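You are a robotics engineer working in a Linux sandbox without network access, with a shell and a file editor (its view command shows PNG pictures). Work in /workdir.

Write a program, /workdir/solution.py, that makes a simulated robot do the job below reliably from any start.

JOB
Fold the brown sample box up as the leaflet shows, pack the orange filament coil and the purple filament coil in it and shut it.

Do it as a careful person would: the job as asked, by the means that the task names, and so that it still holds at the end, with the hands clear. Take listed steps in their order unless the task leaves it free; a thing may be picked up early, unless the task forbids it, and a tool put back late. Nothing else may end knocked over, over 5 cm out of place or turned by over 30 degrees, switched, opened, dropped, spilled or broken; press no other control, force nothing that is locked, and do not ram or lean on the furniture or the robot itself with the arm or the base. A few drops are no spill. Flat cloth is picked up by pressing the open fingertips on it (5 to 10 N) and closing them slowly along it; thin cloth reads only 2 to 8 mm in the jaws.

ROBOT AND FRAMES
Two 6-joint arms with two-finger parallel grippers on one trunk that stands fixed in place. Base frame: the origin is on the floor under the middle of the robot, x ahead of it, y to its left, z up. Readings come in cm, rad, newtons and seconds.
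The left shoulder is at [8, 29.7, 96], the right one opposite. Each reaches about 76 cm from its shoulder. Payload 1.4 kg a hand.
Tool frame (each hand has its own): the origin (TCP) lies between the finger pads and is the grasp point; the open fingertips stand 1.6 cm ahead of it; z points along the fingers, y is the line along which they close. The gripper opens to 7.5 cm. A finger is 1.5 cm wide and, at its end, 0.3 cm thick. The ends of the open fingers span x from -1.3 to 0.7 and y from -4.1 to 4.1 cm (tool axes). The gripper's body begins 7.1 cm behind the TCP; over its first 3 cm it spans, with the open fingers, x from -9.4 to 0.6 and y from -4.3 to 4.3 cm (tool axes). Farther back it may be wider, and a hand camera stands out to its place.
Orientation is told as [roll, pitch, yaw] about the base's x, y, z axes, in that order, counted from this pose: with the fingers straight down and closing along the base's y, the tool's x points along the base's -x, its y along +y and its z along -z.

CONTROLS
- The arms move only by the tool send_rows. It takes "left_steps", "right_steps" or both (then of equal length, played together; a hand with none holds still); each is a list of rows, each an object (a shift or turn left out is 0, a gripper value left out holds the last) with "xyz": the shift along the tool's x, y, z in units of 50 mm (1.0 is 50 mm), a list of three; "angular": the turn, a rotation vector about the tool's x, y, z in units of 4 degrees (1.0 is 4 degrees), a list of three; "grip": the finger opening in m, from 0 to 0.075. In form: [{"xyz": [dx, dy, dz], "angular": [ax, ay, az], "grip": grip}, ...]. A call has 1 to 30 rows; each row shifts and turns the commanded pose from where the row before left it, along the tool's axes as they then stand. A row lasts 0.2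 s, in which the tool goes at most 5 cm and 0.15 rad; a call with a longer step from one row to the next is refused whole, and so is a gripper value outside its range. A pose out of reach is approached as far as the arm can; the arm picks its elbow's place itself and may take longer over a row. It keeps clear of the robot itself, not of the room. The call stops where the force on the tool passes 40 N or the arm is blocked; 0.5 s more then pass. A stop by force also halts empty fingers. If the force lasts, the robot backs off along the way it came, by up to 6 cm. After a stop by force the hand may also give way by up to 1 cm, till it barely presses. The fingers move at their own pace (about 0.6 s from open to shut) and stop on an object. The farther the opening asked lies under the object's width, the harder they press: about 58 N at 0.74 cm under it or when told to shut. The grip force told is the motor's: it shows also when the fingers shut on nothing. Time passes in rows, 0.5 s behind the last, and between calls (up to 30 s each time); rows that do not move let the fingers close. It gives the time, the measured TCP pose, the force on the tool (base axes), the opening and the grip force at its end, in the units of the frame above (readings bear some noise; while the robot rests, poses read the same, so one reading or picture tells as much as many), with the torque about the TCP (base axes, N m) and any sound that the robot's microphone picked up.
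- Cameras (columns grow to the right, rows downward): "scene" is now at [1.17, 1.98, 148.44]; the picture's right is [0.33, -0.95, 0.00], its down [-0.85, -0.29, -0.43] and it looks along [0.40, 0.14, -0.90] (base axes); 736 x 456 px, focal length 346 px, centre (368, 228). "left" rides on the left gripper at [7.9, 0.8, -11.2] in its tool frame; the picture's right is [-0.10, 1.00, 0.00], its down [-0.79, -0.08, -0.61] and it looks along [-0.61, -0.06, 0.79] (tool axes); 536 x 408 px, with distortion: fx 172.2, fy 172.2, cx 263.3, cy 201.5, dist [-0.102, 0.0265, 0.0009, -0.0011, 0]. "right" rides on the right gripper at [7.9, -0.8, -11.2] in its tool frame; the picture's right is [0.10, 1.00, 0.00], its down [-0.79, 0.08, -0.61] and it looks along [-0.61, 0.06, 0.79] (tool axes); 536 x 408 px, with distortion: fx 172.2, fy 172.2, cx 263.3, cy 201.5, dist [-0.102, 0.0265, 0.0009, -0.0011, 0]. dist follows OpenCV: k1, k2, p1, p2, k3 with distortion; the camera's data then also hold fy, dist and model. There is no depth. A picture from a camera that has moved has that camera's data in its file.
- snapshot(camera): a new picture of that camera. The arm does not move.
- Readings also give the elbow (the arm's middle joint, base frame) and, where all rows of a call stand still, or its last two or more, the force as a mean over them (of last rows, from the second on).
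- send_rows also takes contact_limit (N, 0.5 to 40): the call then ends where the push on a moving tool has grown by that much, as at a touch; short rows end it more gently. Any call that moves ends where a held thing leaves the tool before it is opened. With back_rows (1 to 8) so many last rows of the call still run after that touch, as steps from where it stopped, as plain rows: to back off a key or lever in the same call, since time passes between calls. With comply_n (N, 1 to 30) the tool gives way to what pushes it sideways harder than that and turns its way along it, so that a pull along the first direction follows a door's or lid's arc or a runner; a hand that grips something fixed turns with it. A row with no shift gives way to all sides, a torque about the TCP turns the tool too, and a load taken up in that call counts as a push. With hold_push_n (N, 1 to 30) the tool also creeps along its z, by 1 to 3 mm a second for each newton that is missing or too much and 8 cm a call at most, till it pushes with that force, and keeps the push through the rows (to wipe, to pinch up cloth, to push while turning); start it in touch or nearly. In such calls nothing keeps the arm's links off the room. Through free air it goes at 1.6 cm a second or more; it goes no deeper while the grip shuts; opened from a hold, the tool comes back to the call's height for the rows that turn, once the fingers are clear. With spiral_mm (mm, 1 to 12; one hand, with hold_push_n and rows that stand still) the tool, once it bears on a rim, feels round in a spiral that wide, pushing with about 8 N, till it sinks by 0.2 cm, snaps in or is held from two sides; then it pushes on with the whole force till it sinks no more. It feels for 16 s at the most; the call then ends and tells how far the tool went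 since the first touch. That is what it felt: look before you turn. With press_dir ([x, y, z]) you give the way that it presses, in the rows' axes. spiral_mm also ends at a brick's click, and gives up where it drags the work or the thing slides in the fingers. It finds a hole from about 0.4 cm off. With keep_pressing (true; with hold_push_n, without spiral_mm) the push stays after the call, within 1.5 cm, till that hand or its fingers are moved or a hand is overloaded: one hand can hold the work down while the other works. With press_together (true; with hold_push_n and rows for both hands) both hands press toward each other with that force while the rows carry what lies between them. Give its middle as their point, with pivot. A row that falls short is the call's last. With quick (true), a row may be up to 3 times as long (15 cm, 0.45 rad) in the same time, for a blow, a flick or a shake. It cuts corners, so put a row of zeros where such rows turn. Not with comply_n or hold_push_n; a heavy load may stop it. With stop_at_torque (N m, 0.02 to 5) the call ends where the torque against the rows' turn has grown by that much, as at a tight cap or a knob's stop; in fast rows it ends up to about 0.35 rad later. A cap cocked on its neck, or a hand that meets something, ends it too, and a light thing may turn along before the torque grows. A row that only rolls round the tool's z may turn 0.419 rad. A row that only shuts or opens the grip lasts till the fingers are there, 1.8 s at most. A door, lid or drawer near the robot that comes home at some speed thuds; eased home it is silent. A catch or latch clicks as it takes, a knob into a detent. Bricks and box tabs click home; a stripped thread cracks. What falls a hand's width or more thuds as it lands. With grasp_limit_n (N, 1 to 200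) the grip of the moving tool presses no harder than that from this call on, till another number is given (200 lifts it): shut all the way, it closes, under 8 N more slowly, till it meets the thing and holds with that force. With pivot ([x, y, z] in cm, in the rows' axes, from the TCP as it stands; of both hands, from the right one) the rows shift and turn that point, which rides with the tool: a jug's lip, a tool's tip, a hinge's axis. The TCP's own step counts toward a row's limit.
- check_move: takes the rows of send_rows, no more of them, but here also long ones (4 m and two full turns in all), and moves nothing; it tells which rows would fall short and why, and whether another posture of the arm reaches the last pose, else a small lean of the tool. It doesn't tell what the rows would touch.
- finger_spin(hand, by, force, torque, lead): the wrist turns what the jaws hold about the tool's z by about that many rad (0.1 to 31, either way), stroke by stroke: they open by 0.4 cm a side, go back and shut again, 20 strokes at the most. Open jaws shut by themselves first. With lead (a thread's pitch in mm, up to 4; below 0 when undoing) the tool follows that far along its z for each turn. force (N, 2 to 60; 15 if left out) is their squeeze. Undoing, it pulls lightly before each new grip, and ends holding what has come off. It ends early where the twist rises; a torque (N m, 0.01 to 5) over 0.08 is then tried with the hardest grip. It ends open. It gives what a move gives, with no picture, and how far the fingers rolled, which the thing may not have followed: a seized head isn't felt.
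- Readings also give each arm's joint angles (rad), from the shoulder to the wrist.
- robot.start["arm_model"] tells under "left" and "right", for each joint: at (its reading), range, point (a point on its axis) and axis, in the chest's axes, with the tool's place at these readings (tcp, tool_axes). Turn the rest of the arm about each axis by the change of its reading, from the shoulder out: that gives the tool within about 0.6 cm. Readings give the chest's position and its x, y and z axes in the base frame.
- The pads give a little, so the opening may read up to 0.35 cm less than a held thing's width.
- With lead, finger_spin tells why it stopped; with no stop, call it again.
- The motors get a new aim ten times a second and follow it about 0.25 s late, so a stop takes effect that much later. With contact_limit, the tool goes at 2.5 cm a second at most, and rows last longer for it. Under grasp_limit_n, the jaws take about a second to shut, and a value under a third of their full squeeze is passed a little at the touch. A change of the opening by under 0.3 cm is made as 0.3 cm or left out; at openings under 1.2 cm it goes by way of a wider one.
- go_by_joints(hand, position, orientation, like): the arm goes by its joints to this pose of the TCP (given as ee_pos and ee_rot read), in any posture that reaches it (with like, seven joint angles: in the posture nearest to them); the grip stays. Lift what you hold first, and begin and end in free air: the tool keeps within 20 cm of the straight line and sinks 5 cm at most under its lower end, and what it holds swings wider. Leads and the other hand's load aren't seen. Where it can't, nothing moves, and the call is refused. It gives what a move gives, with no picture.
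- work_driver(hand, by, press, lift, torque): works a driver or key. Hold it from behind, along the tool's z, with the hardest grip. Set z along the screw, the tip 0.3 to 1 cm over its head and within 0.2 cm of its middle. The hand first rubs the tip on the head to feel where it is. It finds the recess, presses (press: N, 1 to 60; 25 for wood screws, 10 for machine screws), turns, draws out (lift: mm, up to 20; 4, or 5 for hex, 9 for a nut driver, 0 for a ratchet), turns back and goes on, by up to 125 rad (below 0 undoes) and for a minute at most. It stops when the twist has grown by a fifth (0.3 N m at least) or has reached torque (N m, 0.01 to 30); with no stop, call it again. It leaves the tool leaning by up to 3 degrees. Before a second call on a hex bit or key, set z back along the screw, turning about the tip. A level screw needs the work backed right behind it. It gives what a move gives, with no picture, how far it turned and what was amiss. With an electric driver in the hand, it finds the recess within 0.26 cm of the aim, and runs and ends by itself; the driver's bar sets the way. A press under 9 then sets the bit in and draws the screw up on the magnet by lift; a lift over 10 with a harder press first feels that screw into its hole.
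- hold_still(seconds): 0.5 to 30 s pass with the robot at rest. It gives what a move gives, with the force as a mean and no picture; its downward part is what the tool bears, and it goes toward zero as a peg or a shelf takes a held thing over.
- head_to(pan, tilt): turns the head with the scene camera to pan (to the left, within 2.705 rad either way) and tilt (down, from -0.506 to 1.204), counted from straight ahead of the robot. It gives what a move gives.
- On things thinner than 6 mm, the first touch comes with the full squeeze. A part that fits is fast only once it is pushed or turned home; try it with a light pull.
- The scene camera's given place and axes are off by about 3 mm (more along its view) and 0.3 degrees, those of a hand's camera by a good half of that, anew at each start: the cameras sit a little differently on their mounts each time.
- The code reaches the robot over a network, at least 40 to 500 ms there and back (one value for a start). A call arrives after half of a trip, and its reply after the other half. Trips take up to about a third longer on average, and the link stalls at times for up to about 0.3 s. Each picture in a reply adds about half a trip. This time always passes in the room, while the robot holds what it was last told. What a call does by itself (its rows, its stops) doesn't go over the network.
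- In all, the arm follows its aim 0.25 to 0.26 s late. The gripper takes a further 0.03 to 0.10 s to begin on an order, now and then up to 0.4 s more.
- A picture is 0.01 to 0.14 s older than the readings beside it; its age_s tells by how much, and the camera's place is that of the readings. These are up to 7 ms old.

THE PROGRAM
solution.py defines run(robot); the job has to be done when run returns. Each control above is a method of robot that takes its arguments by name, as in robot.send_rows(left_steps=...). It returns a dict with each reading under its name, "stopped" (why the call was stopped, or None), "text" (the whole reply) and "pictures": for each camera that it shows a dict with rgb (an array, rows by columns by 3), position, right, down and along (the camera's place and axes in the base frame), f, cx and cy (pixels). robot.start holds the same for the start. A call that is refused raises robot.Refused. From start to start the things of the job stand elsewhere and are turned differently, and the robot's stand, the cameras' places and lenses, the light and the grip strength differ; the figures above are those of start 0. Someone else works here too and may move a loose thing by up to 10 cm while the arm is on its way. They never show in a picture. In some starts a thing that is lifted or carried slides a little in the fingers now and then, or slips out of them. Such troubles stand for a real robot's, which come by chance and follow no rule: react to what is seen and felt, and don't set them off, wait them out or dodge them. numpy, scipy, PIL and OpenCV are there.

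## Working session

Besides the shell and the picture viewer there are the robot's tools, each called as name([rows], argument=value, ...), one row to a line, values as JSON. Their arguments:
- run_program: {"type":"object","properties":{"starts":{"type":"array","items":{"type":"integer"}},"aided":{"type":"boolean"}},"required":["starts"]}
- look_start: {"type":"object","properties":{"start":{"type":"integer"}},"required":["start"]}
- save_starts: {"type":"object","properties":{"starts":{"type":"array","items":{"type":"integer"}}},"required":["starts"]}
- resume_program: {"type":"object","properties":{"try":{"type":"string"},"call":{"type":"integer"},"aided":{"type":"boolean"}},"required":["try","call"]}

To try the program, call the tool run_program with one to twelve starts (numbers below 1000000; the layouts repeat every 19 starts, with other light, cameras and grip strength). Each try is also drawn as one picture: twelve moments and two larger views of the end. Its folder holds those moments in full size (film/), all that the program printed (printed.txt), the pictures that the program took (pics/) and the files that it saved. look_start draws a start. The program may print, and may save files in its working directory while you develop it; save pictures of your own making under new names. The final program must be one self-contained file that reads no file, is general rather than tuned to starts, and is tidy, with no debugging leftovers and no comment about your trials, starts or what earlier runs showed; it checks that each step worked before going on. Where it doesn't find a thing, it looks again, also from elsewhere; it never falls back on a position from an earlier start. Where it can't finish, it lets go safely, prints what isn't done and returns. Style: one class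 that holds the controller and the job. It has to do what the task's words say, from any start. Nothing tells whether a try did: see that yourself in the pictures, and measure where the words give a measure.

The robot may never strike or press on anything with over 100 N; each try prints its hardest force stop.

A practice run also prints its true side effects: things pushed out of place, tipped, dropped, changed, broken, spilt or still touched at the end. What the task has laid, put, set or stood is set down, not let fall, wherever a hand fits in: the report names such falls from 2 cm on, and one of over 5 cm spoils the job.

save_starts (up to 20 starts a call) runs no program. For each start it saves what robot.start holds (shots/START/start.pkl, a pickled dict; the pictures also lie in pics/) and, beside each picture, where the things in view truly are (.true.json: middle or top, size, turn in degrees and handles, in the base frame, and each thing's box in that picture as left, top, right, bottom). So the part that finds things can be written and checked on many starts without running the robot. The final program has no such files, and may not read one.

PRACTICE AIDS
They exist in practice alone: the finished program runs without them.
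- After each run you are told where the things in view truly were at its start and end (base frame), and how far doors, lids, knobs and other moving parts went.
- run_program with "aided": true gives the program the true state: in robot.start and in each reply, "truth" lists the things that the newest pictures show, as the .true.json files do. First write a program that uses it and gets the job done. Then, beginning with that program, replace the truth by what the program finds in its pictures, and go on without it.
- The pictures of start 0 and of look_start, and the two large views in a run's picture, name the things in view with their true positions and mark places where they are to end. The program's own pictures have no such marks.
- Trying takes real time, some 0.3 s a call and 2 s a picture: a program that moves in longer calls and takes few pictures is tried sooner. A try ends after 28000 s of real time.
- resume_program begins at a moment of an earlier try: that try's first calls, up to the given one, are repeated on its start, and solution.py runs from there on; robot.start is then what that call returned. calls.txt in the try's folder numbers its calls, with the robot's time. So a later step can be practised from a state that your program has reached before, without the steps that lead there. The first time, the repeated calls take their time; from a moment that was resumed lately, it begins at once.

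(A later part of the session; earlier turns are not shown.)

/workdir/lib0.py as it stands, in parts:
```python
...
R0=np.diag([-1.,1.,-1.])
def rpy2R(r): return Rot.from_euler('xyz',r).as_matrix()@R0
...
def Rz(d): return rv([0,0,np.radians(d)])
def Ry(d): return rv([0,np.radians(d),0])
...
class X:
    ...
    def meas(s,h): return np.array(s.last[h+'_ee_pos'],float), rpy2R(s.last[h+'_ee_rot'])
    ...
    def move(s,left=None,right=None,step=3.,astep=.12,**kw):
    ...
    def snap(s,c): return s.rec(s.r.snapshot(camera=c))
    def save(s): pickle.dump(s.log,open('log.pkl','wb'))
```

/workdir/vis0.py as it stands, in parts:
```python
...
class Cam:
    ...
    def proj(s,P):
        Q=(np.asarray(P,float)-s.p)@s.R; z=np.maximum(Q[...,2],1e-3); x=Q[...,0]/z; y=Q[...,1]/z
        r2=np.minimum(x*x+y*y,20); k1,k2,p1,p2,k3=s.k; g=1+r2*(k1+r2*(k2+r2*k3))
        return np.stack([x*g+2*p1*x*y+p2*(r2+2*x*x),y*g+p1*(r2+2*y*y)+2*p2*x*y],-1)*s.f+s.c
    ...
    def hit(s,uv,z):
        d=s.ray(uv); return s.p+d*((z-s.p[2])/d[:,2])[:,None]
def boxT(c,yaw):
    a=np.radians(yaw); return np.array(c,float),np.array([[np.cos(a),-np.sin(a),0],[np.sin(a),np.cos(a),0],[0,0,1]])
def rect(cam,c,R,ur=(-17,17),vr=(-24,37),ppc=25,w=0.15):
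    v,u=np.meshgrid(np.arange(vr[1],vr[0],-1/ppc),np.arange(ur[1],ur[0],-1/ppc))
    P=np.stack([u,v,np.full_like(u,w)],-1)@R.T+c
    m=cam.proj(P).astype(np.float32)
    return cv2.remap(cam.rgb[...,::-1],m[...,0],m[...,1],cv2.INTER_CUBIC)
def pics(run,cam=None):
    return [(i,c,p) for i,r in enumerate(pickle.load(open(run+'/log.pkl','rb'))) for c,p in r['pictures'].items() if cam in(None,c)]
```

View /workdir/v/a.png

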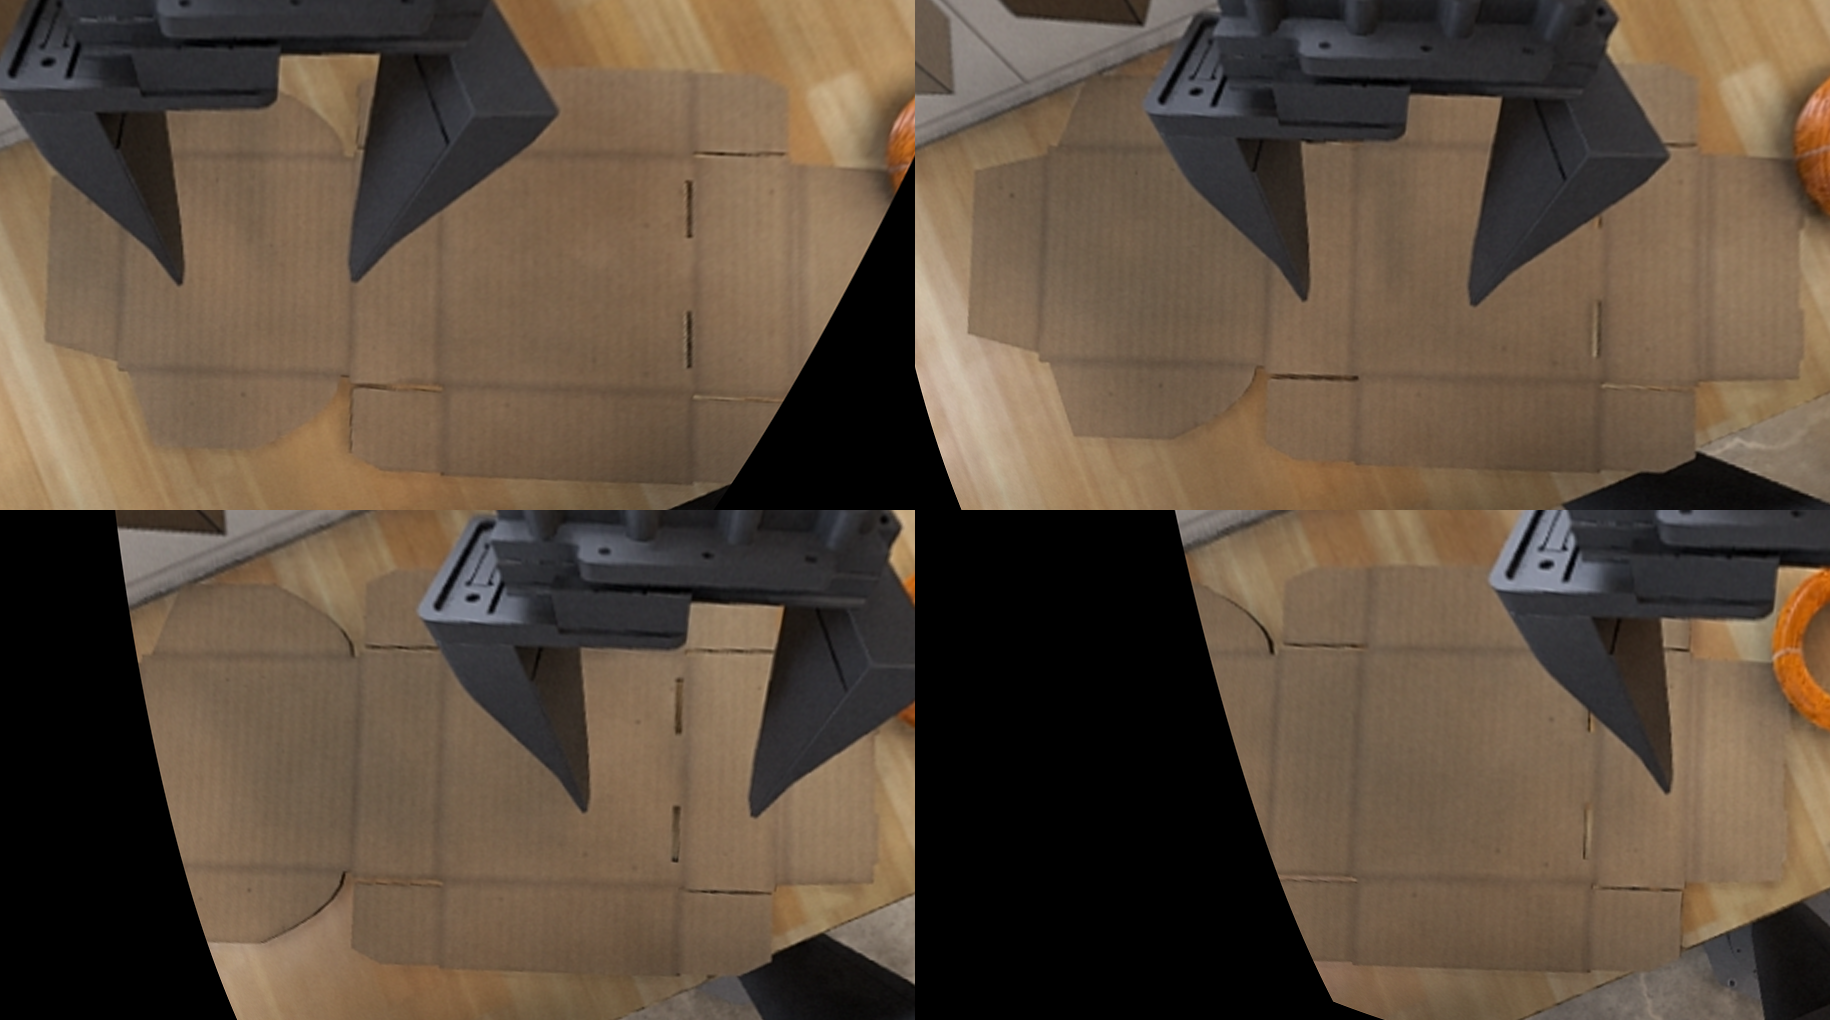

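```bash
cd /workdir; cat > kin.py <<'E'
import numpy as np
from scipy.spatial.transform import Rotation as Rot
IDX=[0,1,3,4,5,6]
def rod(a,t):
    x,y,z=a; K=np.array([[0,-z,y],[z,0,-x],[-y,x,0]]); return np.eye(3)+np.sin(t)*K+(1-np.cos(t))*K@K
def logR(R):
    w=np.array([R[2,1]-R[1,2],R[0,2]-R[2,0],R[1,0]-R[0,1]])/2; s=np.linalg.norm(w); c=(np.trace(R)-1)/2
    if s<1e-4: return w if c>0 else Rot.from_matrix(R).as_rotvec()
    return w*np.arctan2(s,c)/s
class Arm:
    def __init__(s,start,h):
        m=start['arm_model'][h]; o=np.array(start['chest position'])
        s.at=np.array(m['at'])[IDX]; s.lim=np.array(m['range'])[IDX]; s.pt=np.array(m['point'])[IDX]+o
        a=np.array(m['axis'])[IDX]; s.ax=a/np.linalg.norm(a,axis=1)[:,None]
        s.tcp=np.array(m['tcp'])+o; u,_,vt=np.linalg.svd(np.array(m['tool_axes']).T); s.R=u@vt
    def fk(s,q,full=False):
        R=np.eye(3); t=np.zeros(3); P=[];A=[]
        for i in range(6):
            P.append(R@s.pt[i]+t); A.append(R@s.ax[i])
            Q=rod(s.ax[i],q[i]-s.at[i]); t=R@(s.pt[i]-Q@s.pt[i])+t; R=R@Q
        p=R@s.tcp+t
        if full: return p,R@s.R,np.array(P),np.array(A)
        return p,R@s.R
    def jac(s,q):
        p,R,P,A=s.fk(q,True); return p,R,np.vstack([np.cross(A,p-P).T,A.T])
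    def ik(s,p,R,q=None,it=60,margin=0.):
        q=np.array(s.at if q is None else q,float); W=np.array([1,1,1,20,20,20.])
        for _ in range(it):
            a,B,J=s.jac(q); e=np.r_[p-a,logR(R@B.T)]*W
            if e@e<1e-4: break
            J=J*W[:,None]; d=np.linalg.solve(J.T@J+.5*np.eye(6),J.T@e); d*=min(1,.4/np.abs(d).max())
            q=np.clip(q+d,s.lim[:,0]+margin,s.lim[:,1]-margin)
        return q,np.sqrt(e@e)
    def margin(s,q): return min((q-s.lim[:,0]).min(),(s.lim[:,1]-q).min())
E
python3 - <<'E'
from kin import *; from lib0 import *
np.set_printoptions(precision=2,suppress=True,linewidth=200)
log=pickle.load(open('runs/002_start0/log.pkl','rb'))
for h in('left','right'):
    A=Arm(log[0],h)
    for r in log[::4]:
        if 'clock' in r:
            p,R=A.fk(np.array(r[h+'_joint angles'])[IDX]); print(h,p-r[h+'_ee_pos'],np.degrees(logR(R@rpy2R(r[h+'_ee_rot']).T)))
    p,R,P,X_=A.fk([0,0,np.pi/2,np.pi/2,np.pi/2,0],True); print(p,R,P,X_,sep='\n')
from vis0 import *
c=Cam(log[0]['pictures']['scene'])
for z in (86,88,90): print(z,c.hit([[124,356],[186,250],[660,393]],z))
print(c.hit([[486,329],[127,207],[550,0]],74))
E
```

```text
left [ 0.02 -0.02 -0.  ] [ 0.05  0.05 -0.  ]
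left [-0.01  0.03  0.03] [-0.02  0.07 -0.  ]
left [0.01 0.   0.05] [-0.08 -0.05 -0.04]
left [-0.01 -0.02 -0.07] [-0.03  0.09 -0.11]
left [ 0.02  0.01 -0.01] [ 0.03 -0.01 -0.07]
left [ 0.04  0.02 -0.01] [ 0.04 -0.1  -0.02]
left [0.01 0.02 0.02] [ 0.07 -0.02  0.01]
[ 28.11  30.   104.39]
[[-1.  0.  0.]
 [ 0.  1.  0.]
 [-0.  0. -1.]]
[[  6.01  30.    91.93]
 [  8.01  29.99  96.02]
 [  8.01  30.   122.42]
 [ 32.51  30.   128.42]
 [ 36.46  30.   121.02]
 [ 32.51  30.   117.49]]
[[ 0.  0. -1.]
 [ 0.  1.  0.]
 [ 0.  1.  0.]
 [ 0.  1.  0.]
 [ 1. -0.  0.]
 [-0.  0.  1.]]
right [ 0.04 -0.01  0.02] [-0.02  0.    0.  ]
right [ 0.03 -0.04  0.02] [-0.12  0.05  0.01]
right [ 0.03 -0.04  0.02] [-0.12  0.05  0.01]
right [ 0.03 -0.03  0.02] [-0.12  0.05  0.01]
right [ 0.03 -0.03  0.02] [-0.12  0.05  0.01]
right [ 0.03 -0.04  0.02] [-0.12  0.05  0.01]
right [0.03 0.04 0.03] [ 0.05 -0.01 -0.  ]
[ 28.11 -30.   104.39]
[[-1. -0. -0.]
 [-0.  1. -0.]
 [ 0. -0. -1.]]
[[  6.01 -30.    91.93]
 [  8.01 -30.    96.02]
 [  8.   -30.   122.42]
 [ 32.51 -30.   128.42]
 [ 36.46 -30.   121.02]
 [ 32.51 -30.   117.49]]
[[ 0.  0.  1.]
 [ 0.  1.  0.]
 [ 0.  1.  0.]
 [ 0.  1.  0.]
 [-1.  0.  0.]
 [-0. -0. -1.]]
86 [[ -7.19  43.    86.  ]
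 [ 13.13  43.44  86.  ]
 [ 16.41 -43.14  86.  ]]
88 [[ -6.92  41.68  88.  ]
 [ 12.75  42.11  88.  ]
 [ 15.92 -41.69  88.  ]]
90 [[ -6.65  40.37  90.  ]
 [ 12.37  40.78  90.  ]
 [ 15.44 -40.25  90.  ]]
[[ 20.35 -17.55  74.  ]
 [ 20.61  71.19  74.  ]
 [137.53 -17.8   74.  ]]
```

```bash
cd /workdir; cat > lib1.py <<'E'
def tool(az,tilt,spin=0):
    """fingers lean by tilt towards azimuth az; spin=0 has the camera on the side the hand comes from"""
    return Rz(az)@Ry(-tilt)@Rz(spin)@R0
def tool2(yaw,lean_az,tilt):
    """the upright tool turned by yaw, then leaned so that the fingers point towards lean_az"""
    return Rz(lean_az)@Ry(-tilt)@Rz(yaw-lean_az)@R0
class Y(X):
    def __init__(s,robot):
        X.__init__(s,robot); s.T={}; s.upd(robot.start)
        b=s.T['box']; s.c=np.array(b['centre'][:2]+[74.]); s.yaw=b['yaw']; s.B=Rz(s.yaw)
    def upd(s,r):
        for t in r.get('truth',[]): s.T[t['name'].replace('brown sample box ','').replace('brown sample ','')]=t
    def rec(s,r): s.upd(r); return X.rec(s,r)
    def P(s,u,v,w): return s.c+s.B@[u,v,w]
    def tip(s,u,v,w,R,y=0,g=None):
        R=s.B@R
        return (s.P(u,v,w)-R@[0,y,1.6],R)+((g,) if g is not None else ())
    def show(s,h):
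        p,R=s.meas(h); c,C=s.cmd[h]
        print(f"#{len(s.log)-1} t={s.last['clock']:.1f} {h[0]} cmd",(s.B.T@(c+C[:,2]*1.6-s.c)).round(2),'tip',(s.B.T@(p+R[:,2]*1.6-s.c)).round(2),np.degrees(logR(R@C.T)).round(1),'F',(s.B.T@s.last[h+'_contact_force']).round(0),'g',s.last[h+'_finger_gap'],s.angles(),[l for l in s.last['text'].split('\n') if 'sound' in l or 'heard' in l])
    def angles(s):
        b=s.T['box']
        return ' '.join(f"{k}={t['now']:.0f}" for k,t in s.T.items() if abs(t.get('now',0))>.6)+f" box{(s.B.T@(b['centre']-s.c)).round(1)}{b['yaw']-s.yaw:.0f}/{b['tilt']}"
E
cat > exp.py <<'E'
def run(robot):
    x=Y(robot)
    try:
        x.move(left=[([30,12,95],R0)],right=[([36,-16,95],R0)])
        x.move(left=[([34,10,92],tool(-70,45))],right=[([38,-5,84],Rz(20)@R0)]); x.snap('left')
        x.move(right=[([38,-5,84],Rz(20)@R0,0)]*3); x.snap('left')
        x.move(right=[([38,-5,84],Rz(110)@R0,0)]); x.snap('left')
        x.move(right=[([38,-5,84],Rz(110)@R0,7.5)]*3); x.snap('left')
        RR=tool(70,35); RL=tool(-50,30)
        x.move(left=[x.tip(-16,1,12,RL,g=0)],right=[x.tip(2,-3,10,RR,g=0)])
        x.move(left=[x.tip(-16,1,3,RL)],right=[x.tip(2,-3,3,RR)])
        for w in (2,1,.5,0,-.5,-1,-1.5):
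            x.move(left=[x.tip(-16,1,max(w,-.6),RL)],right=[x.tip(2,-3,w,RR)])
        x.snap('left'); x.snap('scene')
        for u,w in ((-15,-.6),(-14,-.6),(-13.3,-.5),(-12.6,-.3),(-12.4,.5),(-12.1,1.5),(-11.5,2.5),(-10.5,3.5)):
            x.move(left=[x.tip(u,1,w,RL)])
        x.snap('left'); x.snap('scene')
        for u in (-9,-7.5,-6,-4.5,-3):
            x.move(left=[x.tip(u,1,3.8,RL)],step=1); x.snap('scene'); print(x.angles())
            x.move(left=[x.tip(u-3,1,3.8,RL),x.tip(-14,1,3.5,RL)],step=1.5); x.snap('scene'); print(x.angles())
        x.rec(robot.hold_still(seconds=20)); x.snap('scene'); print(x.angles())
    finally:
        x.save()
E
cat lib0.py lib1.py exp.py > solution.py
```

```text
(no output)
```

run_program(starts=[2], aided=true)

```text
start 2: the program ran to its end; ended at 95 s after 52 calls; force stops 0; side effects: sample box is still touched; picture: runs/003_start2/film.png
truly, at the start (base frame, cm): brown sample box middle [43.1, 3.7, 74.1], turned -8.0 degrees; orange filament coil middle [42.2, -23.3, 74.8], turned -42.0 degrees; brown sample box inside top [43.1, 3.9, 74.3], turned -8.0 degrees; purple filament coil middle [64.9, -17.3, 74.8], turned 81.0 degrees; brown sample box left back ear middle [34.2, 15.8, 74.1], turned to 0.0 degrees (shut 90.0, open 0.0); brown sample box left side middle [32.7, 5.2, 74.1], turned to -0.0 degrees (shut 90.0, open 0.0); brown sample box back wall middle [44.7, 14.7, 74.1], turned to -0.0 degrees (shut 90.0, open 0.0); brown sample box left lid wing middle [36.8, 26.8, 74.1], turned to 0.0 degrees (shut 90.0, open 0.0); brown sample box left front ear middle [31.2, -5.5, 74.1], turned to -0.0 degrees (shut 90.0, open 0.0); brown sample box inner wall middle [40.7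, -13.6, 74.1], turned to -0.0 degrees (shut 90.0, open 0.0); brown sample box lid middle [46.1, 25.1, 74.1], turned to 0.0 degrees (shut 90.0, open 0.0); brown sample box wall top middle [41.1, -10.5, 74.1], turned to -0.0 degrees (shut 90.0, open 0.0); brown sample box front wall middle [41.6, -7.3, 74.1], turned to -0.0 degrees (shut 90.0, open 0.0); brown sample box right back ear middle [55.1, 12.9, 74.1], turned to 0.0 degrees (shut 90.0, open 0.0); brown sample box right side middle [53.6, 2.2, 74.1], turned to -0.0 degrees (shut 90.0, open 0.0); brown sample box right lid wing middle [55.5, 24.2, 74.1], turned to 0.0 degrees (shut 90.0, open 0.0)
truly, at the end (base frame, cm): brown sample box middle [43.6, 4.1, 74.1], turned -8.0 degrees; orange filament coil middle [42.2, -23.3, 74.8], turned -42.0 degrees; brown sample box inside top [43.6, 4.3, 74.3], turned -8.0 degrees; purple filament coil middle [64.9, -17.3, 74.8], turned 81.0 degrees; brown sample box left side middle [33.1, 5.6, 74.1], turned to 0.0 degrees (shut 90.0, open 0.0); brown sample box front wall middle [42.1, -6.8, 74.1], turned to 0.0 degrees (shut 90.0, open 0.0); brown sample box right side middle [54.1, 2.7, 74.2], turned to 0.0 degrees (shut 90.0, open 0.0); brown sample box right front ear middle [52.6, -7.9, 74.2], turned to 0.0 degrees (shut 90.0, open 0.0); brown sample box wall top middle [41.7, -10.0, 74.2], turned to -0.0 degrees (shut 90.0, open 0.0); brown sample box left back ear middle [34.6, 16.2, 74.2], turned to 0.0 degrees (shut 90.0, open 0.0); brown sample box inner wall middle [41.3, -13.2, 74.2], turned to -0.0 degrees (shut 90.0, open 0.0); brown sample box left front ear middle [31.7, -5.1, 74.2], turned to 0.0 degrees (shut 90.0, open 0.0); brown sample box back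 wall middle [45.1, 15.1, 74.1], turned to 0.0 degrees (shut 90.0, open 0.0); brown sample box right back ear middle [55.5, 13.4, 74.2], turned to 0.0 degrees (shut 90.0, open 0.0); brown sample box left lid wing middle [37.2, 27.2, 74.2], turned to 0.0 degrees (shut 90.0, open 0.0); brown sample box lid middle [46.5, 25.6, 74.2], turned to -0.0 degrees (shut 90.0, open 0.0)
truly, parts that move: brown sample box left back ear turns from 90 (shut) to 0 (open) degrees: 0 at the start, 0 to 0.1 on the way, 0 at the end; brown sample box left side turns from 90 (shut) to 0 (open) degrees: -0 at the start, -0 to -0 on the way, 0 at the end; brown sample box back wall turns from 90 (shut) to 0 (open) degrees: -0 at the start, -0 to -0 on the way, 0 at the end; brown sample box left lid wing turns from 90 (shut) to 0 (open) degrees: 0 at the start, 0 to 0 on the way, 0 at the end; brown sample box left front ear turns from 90 (shut) to 0 (open) degrees: -0 at the start, -0 to -0 on the way, 0 at the end; brown sample box inner wall turns from 90 (shut) to 0 (open) degrees: -0 at the start, -0 to -0 on the way, -0 at the end; brown sample box lid turns from 90 (shut) to 0 (open) degrees: 0 at the start, 0 to 0 on the way, -0 at the end; brown sample box wall top turns from 90 (shut) to 0 (open) degrees: -0 at the start, -0 to -0 on the way, -0 at the end
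0.2 0.1 0.1]0/0 []
#21 t=31.6 l cmd [-15.    1.   -0.6] tip [-15.42   1.21  -0.41] [0.  0.1 0.1] F [-4.  2.  2.] g 0.0  box[0.2 0.2 0.1]0/0 []
#22 t=32.8 l cmd [-14.    1.   -0.6] tip [-14.01   0.98  -0.23] [-0.4 -0.9  0.4] F [-4.  1.  2.] g 0.0  box[0.2 0.2 0.1]0/0 []
#23 t=34.0 l cmd [-13.3   1.   -0.5] tip [-13.84   1.08  -0.22] [-0.1 -0.   0.2] F [-5.  1.  3.] g 0.0  box[0.2 0.2 0.1]0/0 []
#24 t=35.2 l cmd [-12.6   1.   -0.3] tip [-13.77   1.13  -0.23] [ 0.2  1.4 -0.1] F [-8.  1.  5.] g 0.0  box[0.2 0.2 0.1]0/0 []
#25 t=36.4 l cmd [-12.4   1.    0.5] tip [-13.69   1.16  -0.1 ] [ 0.6  1.9 -0.3] F [-3. -1. -1.] g 0.0  box[0.3 0.2 0.1]0/0 []
#26 t=37.6 l cmd [-12.1   1.    1.5] tip [-13.33   1.33   0.35] [ 1.   2.1 -0.2] F [-2. -1. -5.] g 0.0  box[0.4 0.4 0.1]0/0 []
#27 t=38.8 l cmd [-11.5   1.    2.5] tip [-12.02   0.86   1.73] [ 0.1  0.8 -0.2] F [-1. -1. -2.] g 0.0  box[0.4 0.4 0.1]0/0 []
#28 t=40.0 l cmd [-10.5   1.    3.5] tip [-10.9    0.97   2.58] [0.4 0.5 0.2] F [-0. -1. -3.] g 0.0  box[0.4 0.4 0.1]0/0 []
#31 t=42.8 l cmd [-9.   1.   3.8] tip [-9.11  1.05  3.65] [ 0.2 -0.5  0.4] F [-2.  1. -1.] g 0.0  box[0.4 0.4 0.1]0/0 []
 box[0.4 0.4 0.1]0/0
#33 t=45.4 l cmd [-14.    1.    3.5] tip [-14.29   1.24   2.93] [ 1.1  1.5 -1. ] F [ 4. -2. -2.] g 0.0  box[0.4 0.4 0.1]0/0 []
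 box[0.4 0.4 0.1]0/0
#35 t=48.5 l cmd [-7.5  1.   3.8] tip [-7.38  0.96  4.24] [-0.1 -1.4  0.6] F [-6.  2.  1.] g 0.0  box[0.4 0.4 0.1]0/0 []
 box[0.4 0.4 0.1]0/0
#37 t=51.4 l cmd [-14.    1.    3.5] tip [-14.35   1.25   2.93] [ 1.1  1.5 -1. ] F [ 4. -2. -2.] g 0.0  box[0.3 0.5 0.1]0/0 []
 box[0.3 0.5 0.1]0/0
#39 t=55.0 l cmd [-6.   1.   3.8] tip [-5.84  1.    4.12] [-0.  -1.4  0.6] F [-5.  1.  1.] g 0.0  box[0.3 0.5 0.1]0/0 []
 box[0.3 0.5 0.1]0/0
#41 t=58.1 l cmd [-14.    1.    3.5] tip [-14.35   1.08   3.02] [ 1.1  1.5 -1.1] F [ 4. -1. -2.] g 0.0  box[0.3 0.5 0.1]0/0 []
 box[0.3 0.5 0.1]0/0
#43 t=61.9 l cmd [-4.5  1.   3.8] tip [-4.39  1.06  4.18] [-0.1 -1.4  0.6] F [-5.  1.  0.] g 0.0  box[0.3 0.5 0.1]0/0 []
 box[0.3 0.5 0.1]0/0
#45 t=65.2 l cmd [-14.    1.    3.5] tip [-14.53   1.16   3.  ] [ 1.1  1.5 -1.1] F [ 3. -2. -2.] g 0.0  box[0.4 0.5 0.1]0/0 []
 box[0.4 0.5 0.1]0/0
#47 t=69.3 l cmd [-3.   1.   3.8] tip [-3.16  0.92  4.19] [-0.1 -1.2  0.2] F [-7.  2.  1.] g 0.0  box[0.4 0.5 0.1]0/0 []
 box[0.4 0.5 0.1]0/0
#49 t=72.7 l cmd [-14.    1.    3.5] tip [-14.47   1.26   3.02] [ 1.   1.4 -1.1] F [ 4. -1. -2.] g 0.0  box[0.4 0.5 0.1]0/0 []
 box[0.4 0.5 0.1]0/0
 box[0.4 0.5 0.1]0/0
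```

```bash
cd /workdir; R=runs/003_start2; head -28 $R/printed.txt | cut -c1-150; ls $R/pics/*.png | head -12; python3 - <<'E'
import cv2,numpy as np,glob
F=sorted(glob.glob('runs/003_start2/pics/*left.png'))[1:]
ims=[cv2.resize(cv2.rotate(cv2.imread(f),cv2.ROTATE_180)[140:408,100:436],None,fx=2,fy=2,interpolation=cv2.INTER_CUBIC) for f in F]
cv2.imwrite('v/a.png',np.vstack([np.hstack(ims[:3]),np.hstack(ims[3:6])]))
E
```

```text
#1 t=1.8 l cmd [-14.13   6.4   19.4 ] tip [-13.9    6.27  19.07] [ 0.   1.  -0.3] F [ 6. -2.  2.] g 7.5  box[0.  0.  0.1]0/0 []
#1 t=1.8 r cmd [ -4.29 -20.5   19.4 ] tip [ -5.19 -20.52  19.55] [ 0.2  0.8 -0.4] F [-6. -2. -3.] g 7.5  box[0.  0.  0.1]0/0 []
#2 t=5.2 l cmd [-9.36  3.97 16.87] tip [-9.57  4.45 16.19] [2.  2.3 2.3] F [ 4. -2.  0.] g 7.5  box[0.  0.  0.1]0/0 []
#2 t=5.2 r cmd [-3.84 -9.33  8.4 ] tip [-4.06 -9.54  8.97] [ 0.2  0.5 -1.2] F [-6. -5.  0.] g 7.5  box[0.  0.  0.1]0/0 []
#4 t=8.0 r cmd [-3.84 -9.33  8.4 ] tip [-4.02 -9.49  8.97] [ 0.3  0.4 -1.2] F [-4. -6.  0.] g 0.0  box[0.  0.  0.1]0/0 []
#6 t=12.5 r cmd [-3.84 -9.33  8.4 ] tip [-4.13 -9.69  7.4 ] [-1.   1.7 -2.7] F [ 6.  5. -2.] g 0.0  box[0.  0.  0.1]0/0 []
#8 t=15.2 r cmd [-3.84 -9.33  8.4 ] tip [-4.02 -9.55  7.4 ] [-0.7  1.3 -1.2] F [ 4.  4. -1.] g 7.44  box[0.  0.  0.1]0/0 []
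#10 t=18.9 l cmd [-16.   1.  12.] tip [-15.3    0.4   13.01] [-1.4 -1.2 -1. ] F [ 2. -1.  2.] g 0.0  box[0.  0.  0.1]0/0 []
#10 t=18.9 r cmd [ 2. -3. 10.] tip [ 1.84 -3.32  8.78] [-2.4  1.   1.3] F [ 5.  5. -2.] g 0.0  box[0.  0.  0.1]0/0 []
#11 t=20.6 l cmd [-16.   1.   3.] tip [-16.26   0.98   3.23] [ 0.6  0.8 -1. ] F [ 1. -0.  3.] g 0.0  box[0.  0.  0.1]0/0 []
#11 t=20.6 r cmd [ 2. -3.  3.] tip [ 2.   -2.98  3.86] [-0.8 -0.6  0.4] F [1. 1. 1.] g 0.0  box[0.  0.  0.1]0/0 []
#12 t=21.8 l cmd [-16.   1.   2.] tip [-15.94   0.71   2.44] [-0.1  0.2 -1. ] F [1. 1. 2.] g 0.0  box[0.  0.  0.1]0/0 []
#12 t=21.8 r cmd [ 2. -3.  2.] tip [ 2.39 -2.63  3.41] [-0.1 -1.5  0.4] F [ 1. -0.  2.] g 0.0  box[0.  0.  0.1]0/0 []
#13 t=22.9 l cmd [-16.   1.   1.] tip [-15.97   0.75   1.37] [-0.   0.2 -0.9] F [0. 1. 2.] g 0.0  box[0.  0.  0.1]0/0 []
#13 t=22.9 r cmd [ 2. -3.  1.] tip [ 2.31 -2.7   2.23] [-0.2 -1.3  0.5] F [0. 0. 3.] g 0.0  box[0.  0.  0.1]0/0 []
#14 t=24.1 l cmd [-16.    1.    0.5] tip [-15.73   0.6    1.04] [-0.4 -0.1 -0.8] F [0. 0. 4.] g 0.0  box[0.  0.  0.1]0/0 []
#14 t=24.1 r cmd [ 2.  -3.   0.5] tip [ 2.43 -2.57  1.88] [-0.  -1.6  0.4] F [-0.  0.  3.] g 0.0  box[0.  0.  0.1]0/0 []
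#15 t=25.4 l cmd [-16.   1.   0.] tip [-15.82   0.66   0.55] [-0.3 -0.1 -0.8] F [0. 0. 3.] g 0.0  box[0.  0.  0.1]0/0 []
#15 t=25.4 r cmd [ 2. -3.  0.] tip [ 2.48 -2.56  1.79] [ 0.1 -1.6  0.4] F [-0. -1.  5.] g 0.0  box[0.  0.  0.1]0/0 []
#16 t=26.6 l cmd [-16.    1.   -0.5] tip [-15.78   0.65   0.07] [-0.2 -0.  -0.8] F [ 1. -0.  2.] g 0.0  box[0.  0.  0.1]0/0 []
#16 t=26.6 r cmd [ 2.  -3.  -0.5] tip [ 2.48 -2.55  1.72] [ 0.1 -1.5  0.4] F [-2. -2.  8.] g 0.0  box[0.  0.  0.1]0/0 []
#17 t=27.8 l cmd [-16.    1.   -0.6] tip [-15.67   0.56   0.06] [-0.5 -0.3 -0.8] F [ 1. -0.  3.] g 0.0  box[0.1 0.1 0.1]0/0 []
#17 t=27.8 r cmd [ 2. -3. -1.] tip [ 2.57 -2.42  1.7 ] [ 0.6 -1.7  0.4] F [-3. -3. 10.] g 0.0  box[0.1 0.1 0.1]0/0 []
#18 t=29.0 l cmd [-16.    1.   -0.6] tip [-15.69   0.55   0.03] [-0.5 -0.3 -0.8] F [ 1. -1.  2.] g 0.0  box[0.2 0.1 0.1]0/0 []
#18 t=29.0 r cmd [ 2.  -3.  -1.5] tip [ 2.6  -2.38  1.65] [ 0.9 -1.6  0.4] F [-4. -6. 13.] g 0.0  box[0.2 0.1 0.1]0/0 []
#21 t=31.6 l cmd [-15.    1.   -0.6] tip [-15.42   1.21  -0.41] [0.  0.1 0.1] F [-4.  2.  2.] g 0.0  box[0.2 0.2 0.1]0/0 []
#22 t=32.8 l cmd [-14.    1.   -0.6] tip [-14.01   0.98  -0.23] [-0.4 -0.9  0.4] F [-4.  1.  2.] g 0.0  box[0.2 0.2 0.1]0/0 []
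#23 t=34.0 l cmd [-13.3   1.   -0.5] tip [-13.84   1.08  -0.22] [-0.1 -0.   0.2] F [-5.  1.  3.] g 0.0  box[0.2 0.2 0.1]0/0 []
runs/003_start2/pics/000_left.png
runs/003_start2/pics/000_right.png
runs/003_start2/pics/000_scene.png
runs/003_start2/pics/004_left.png
runs/003_start2/pics/006_left.png
runs/003_start2/pics/009_left.png
runs/003_start2/pics/011_left.png
runs/003_start2/pics/023_left.png
runs/003_start2/pics/025_scene.png
runs/003_start2/pics/035_left.png
runs/003_start2/pics/037_scene.png
runs/003_start2/pics/039_scene.png
```

View /workdir/v/a.png

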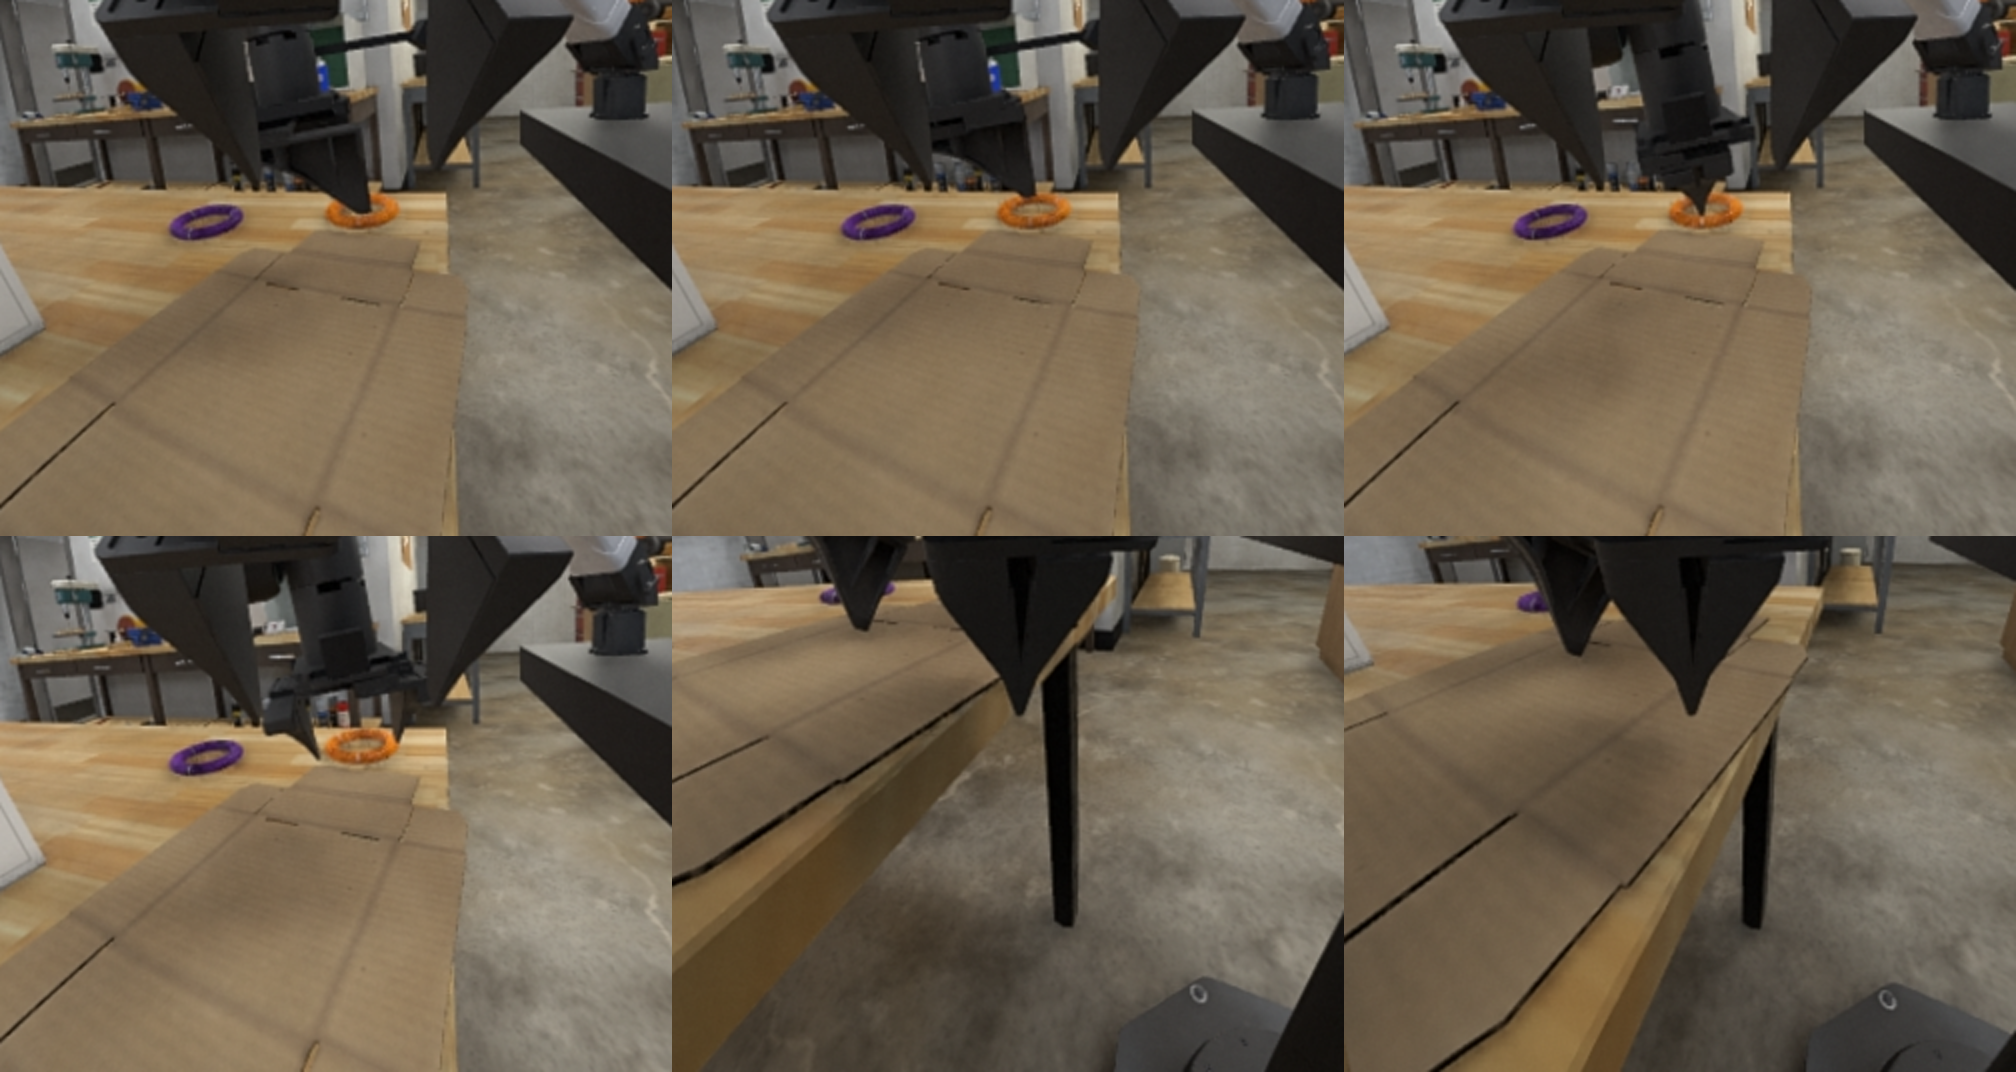

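```bash
cd /workdir; cat > outl.py <<'E'
from vis0 import *
from scipy.ndimage import map_coordinates,gaussian_filter
P=pics('runs/002_start0','left')
c,R=boxT([36.8,16.13,74.15],-24.8)
# crease lines (dark ridges) known from the hinge places
segs=[((-7.65,-7),(-7.65,7)),((7.65,-7),(7.65,7)),((-7,8.15),(7,8.15)),((-7,13.97),(7,13.97)),((-7.2,15),(-7.2,28)),((7.2,15),(7.2,28)),((-6,29.29),(6,29.29)),((-7,-14.3),(7,-14.3)),((-2,-8.15),(2,-8.15)),((-13,7.82),(-8.2,7.82)),((-13,-7.82),(-8.2,-7.82)),((13,7.82),(8.2,7.82)),((13,-7.82),(8.2,-7.82))]
out=[]
for i,_,p in P[4:8]:
    cam=Cam(p); g=gaussian_filter(cam.rgb.astype(float).mean(2),.7)
    p0,R0=cam.p.copy(),cam.R.copy(); x=np.zeros(6)
    def setx(x): cam.p=p0+x[:3]; cam.R=Rot.from_rotvec(x[3:]).as_matrix()@R0
    for rng in (1.2,1.,.6,.4,.3):
        obs=[]
        for a,b in segs:
            a,b=np.array(a,float),np.array(b,float); d=(b-a)/np.linalg.norm(b-a); n=np.array([-d[1],d[0]]); L=np.linalg.norm(b-a)
            for t in np.arange(1.2,L-1.1,1.2):
                o=np.arange(-rng-.5,rng+.5,.04); tt=np.arange(-1.2,1.2,.15)+t
                Q=a+o[:,None,None]*n+tt[None,:,None]*d; W=np.dstack([Q,np.full(Q.shape[:2],.15)])@R.T+c
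                m=cam.proj(W); v=map_coordinates(g,[m[...,1],m[...,0]],order=1)
                if v.min()<75: continue
                pr=v.mean(1); r=(pr[:-24]+pr[24:])/2-gaussian_filter(pr,2)[12:-12]; k=r.argmax()
                if r[k]>2: obs.append((m[k+12].mean(0),a,n))
        uv=np.array([o[0] for o in obs]); A=np.array([o[1] for o in obs]); N=np.array([o[2] for o in obs])
        def res(x):
            setx(x); h=(cam.hit(uv,74.3)-c)@R; return np.r_[((h[:,:2]-A)*N).sum(1),x[:3]*.02,x[3:]*.3]
        s=least_squares(res,x,loss='soft_l1',f_scale=.05); x=s.x; setx(x)
    print(len(obs),np.median(abs(s.fun)),x[:3],np.degrees(x[3:]))
    im=rect(cam,c,R,ur=(-15,9),vr=(-22,36),ppc=32); out.append(im)
for j,im in enumerate(out):
    im=cv2.convertScaleAbs(im,alpha=2,beta=-120)
    for v in range(-22,37,2): cv2.line(im,((36-v)*32,750),((36-v)*32,768),(255,0,0),1); cv2.putText(im,str(v),((36-v)*32+2,765),0,.4,(255,0,0))
    for u in range(-15,9): cv2.line(im,(0,(9-u)*32),(15,(9-u)*32),(255,0,0),1); cv2.putText(im,str(u),(15,(9-u)*32),0,.4,(255,0,0))
    out[j]=im
cv2.imwrite('v/a.png',np.vstack([out[1],np.hstack([out[0][:,:740],out[2][:,740:]])]))
E
python3 outl.py
```

```text
64 0.03965858037387404 [-0.37 -0.41 -0.18] [ 0.84 -2.37  1.7 ]
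63 0.0282221699711922 [-0.22 -0.3  -0.5 ] [ 1.37 -1.74  1.26]
55 0.032844947732971974 [-0.3  -0.33 -1.01] [ 2.07 -2.05  1.19]
55 0.03754115138168146 [-0.42  0.34 -1.54] [ 1.31 -2.58  0.83]
```

View /workdir/v/a.png

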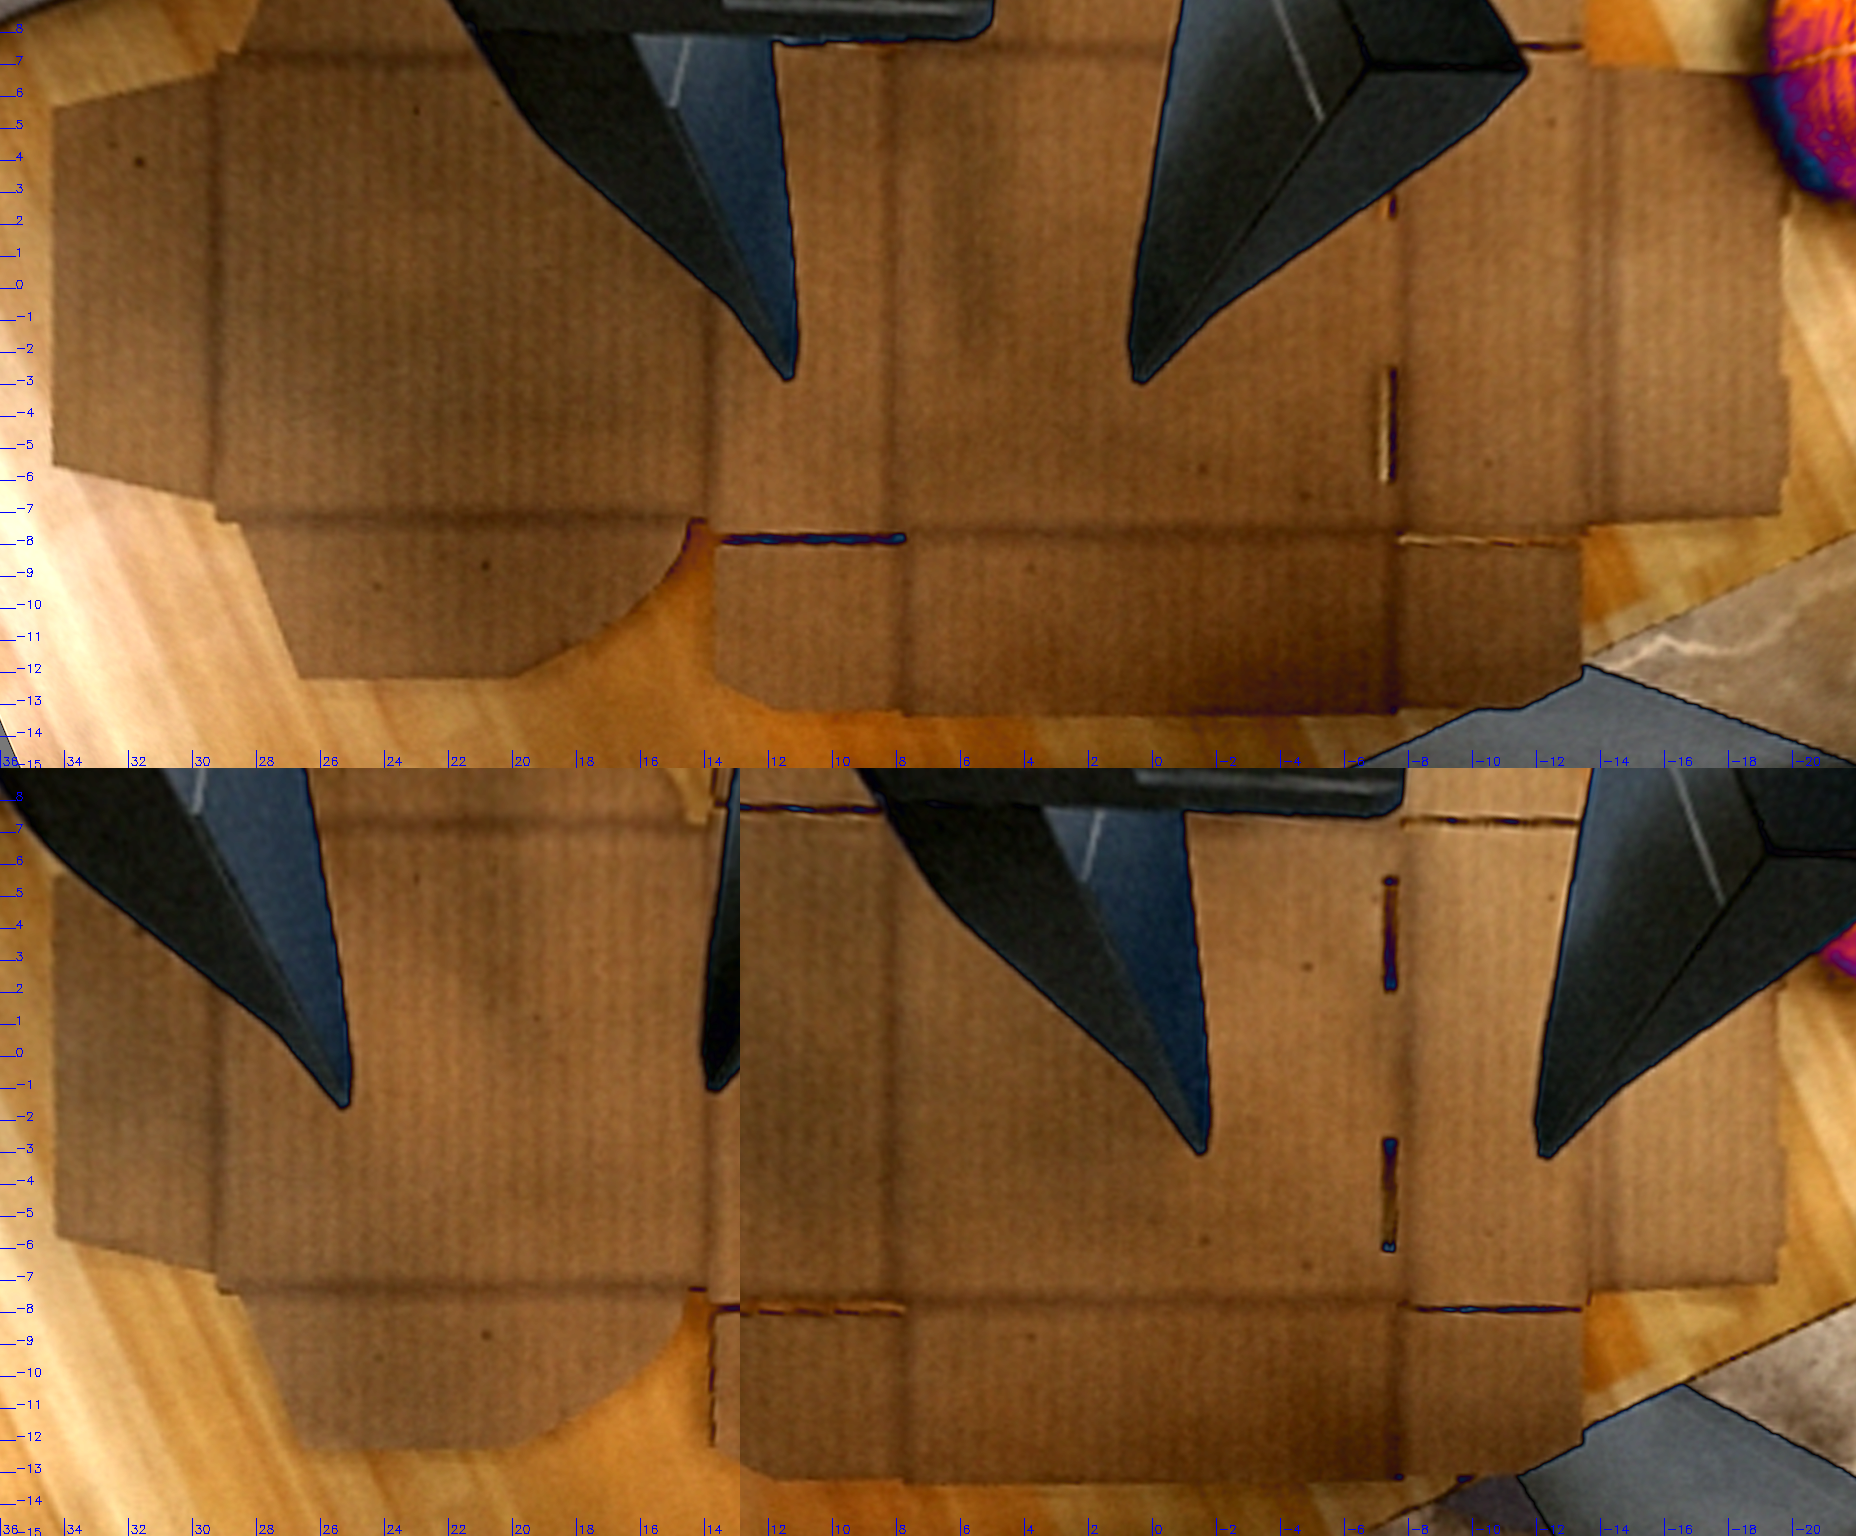

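```bash
cd /workdir; cat > exp.py <<'E'
from kin import Arm, IDX
class Z(Y):
    def rec(s,r):
        r['cmd']={h:(p.copy(),R.copy()) for h,(p,R) in s.cmd.items()}
        if 'clock' not in r:
            for k,v in s.last.items(): r.setdefault(k,v)
        return Y.rec(s,r)
    def show(s,h): pass
def run(robot):
    x=Z(robot); rng=np.random.default_rng(1)
    A={h:Arm(robot.start,h) for h in('left','right')}
    try:
        for h,o,sg in(('left','right',1),('right','left',-1)):
            x.move(**{o:[([28,-32*sg,94],R0)],h:[([34,14*sg,92],R0)]})
            n=0
            while n<16:
                u,v=rng.uniform(-3,3),rng.uniform(0,20) if sg>0 else rng.uniform(-10,3)
                p=x.P(u,v,0); az=np.degrees(np.arctan2(p[1]-30*sg,p[0]-6))
                R=tool2(az+rng.uniform(-60,60),rng.uniform(-180,180),rng.uniform(0,45))
                if R[2,0]<-.55 or R[2,0]>.45: continue
                T=lambda w:(x.P(u,v,w)-R[:,2]*1.6,R)
                ok=True
                for w in(8,-1):
                    q,e=A[h].ik(*T(w),margin=.12); ok&=e<.05 and q[2]>.45
                if not ok: continue
                n+=1
                p,Q=x.cmd[h]
                x.move(**{h:[(T(8)[0],R,0)]}); x.snap(h)
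                x.move(**{h:[T(3)]},step=1.5); F0=x.last[h+'_contact_force'][2]
                w=3
                while w>-2.5:
                    z0=x.meas(h)[0][2]; w-=1; x.move(**{h:[T(w)]})
                    if w<1.5 and x.meas(h)[0][2]>z0-.3 and x.last[h+'_contact_force'][2]>F0+2.5: break
                x.snap(h); x.last['touch']=h
                print(h,n,w,(x.meas(h)[0]+x.meas(h)[1][:,2]*1.6)[2]-74,x.last[h+'_contact_force'],x.angles())
                x.move(**{h:[T(8)]})
    finally:
        x.save()
E
cat lib0.py lib1.py > solution.py; sed '/^import/d;/^from/d' kin.py | sed 's/logR/logR2/g' >> solution.py; sed '/^from kin/d' exp.py >> solution.py
```

```text
(no output)
```

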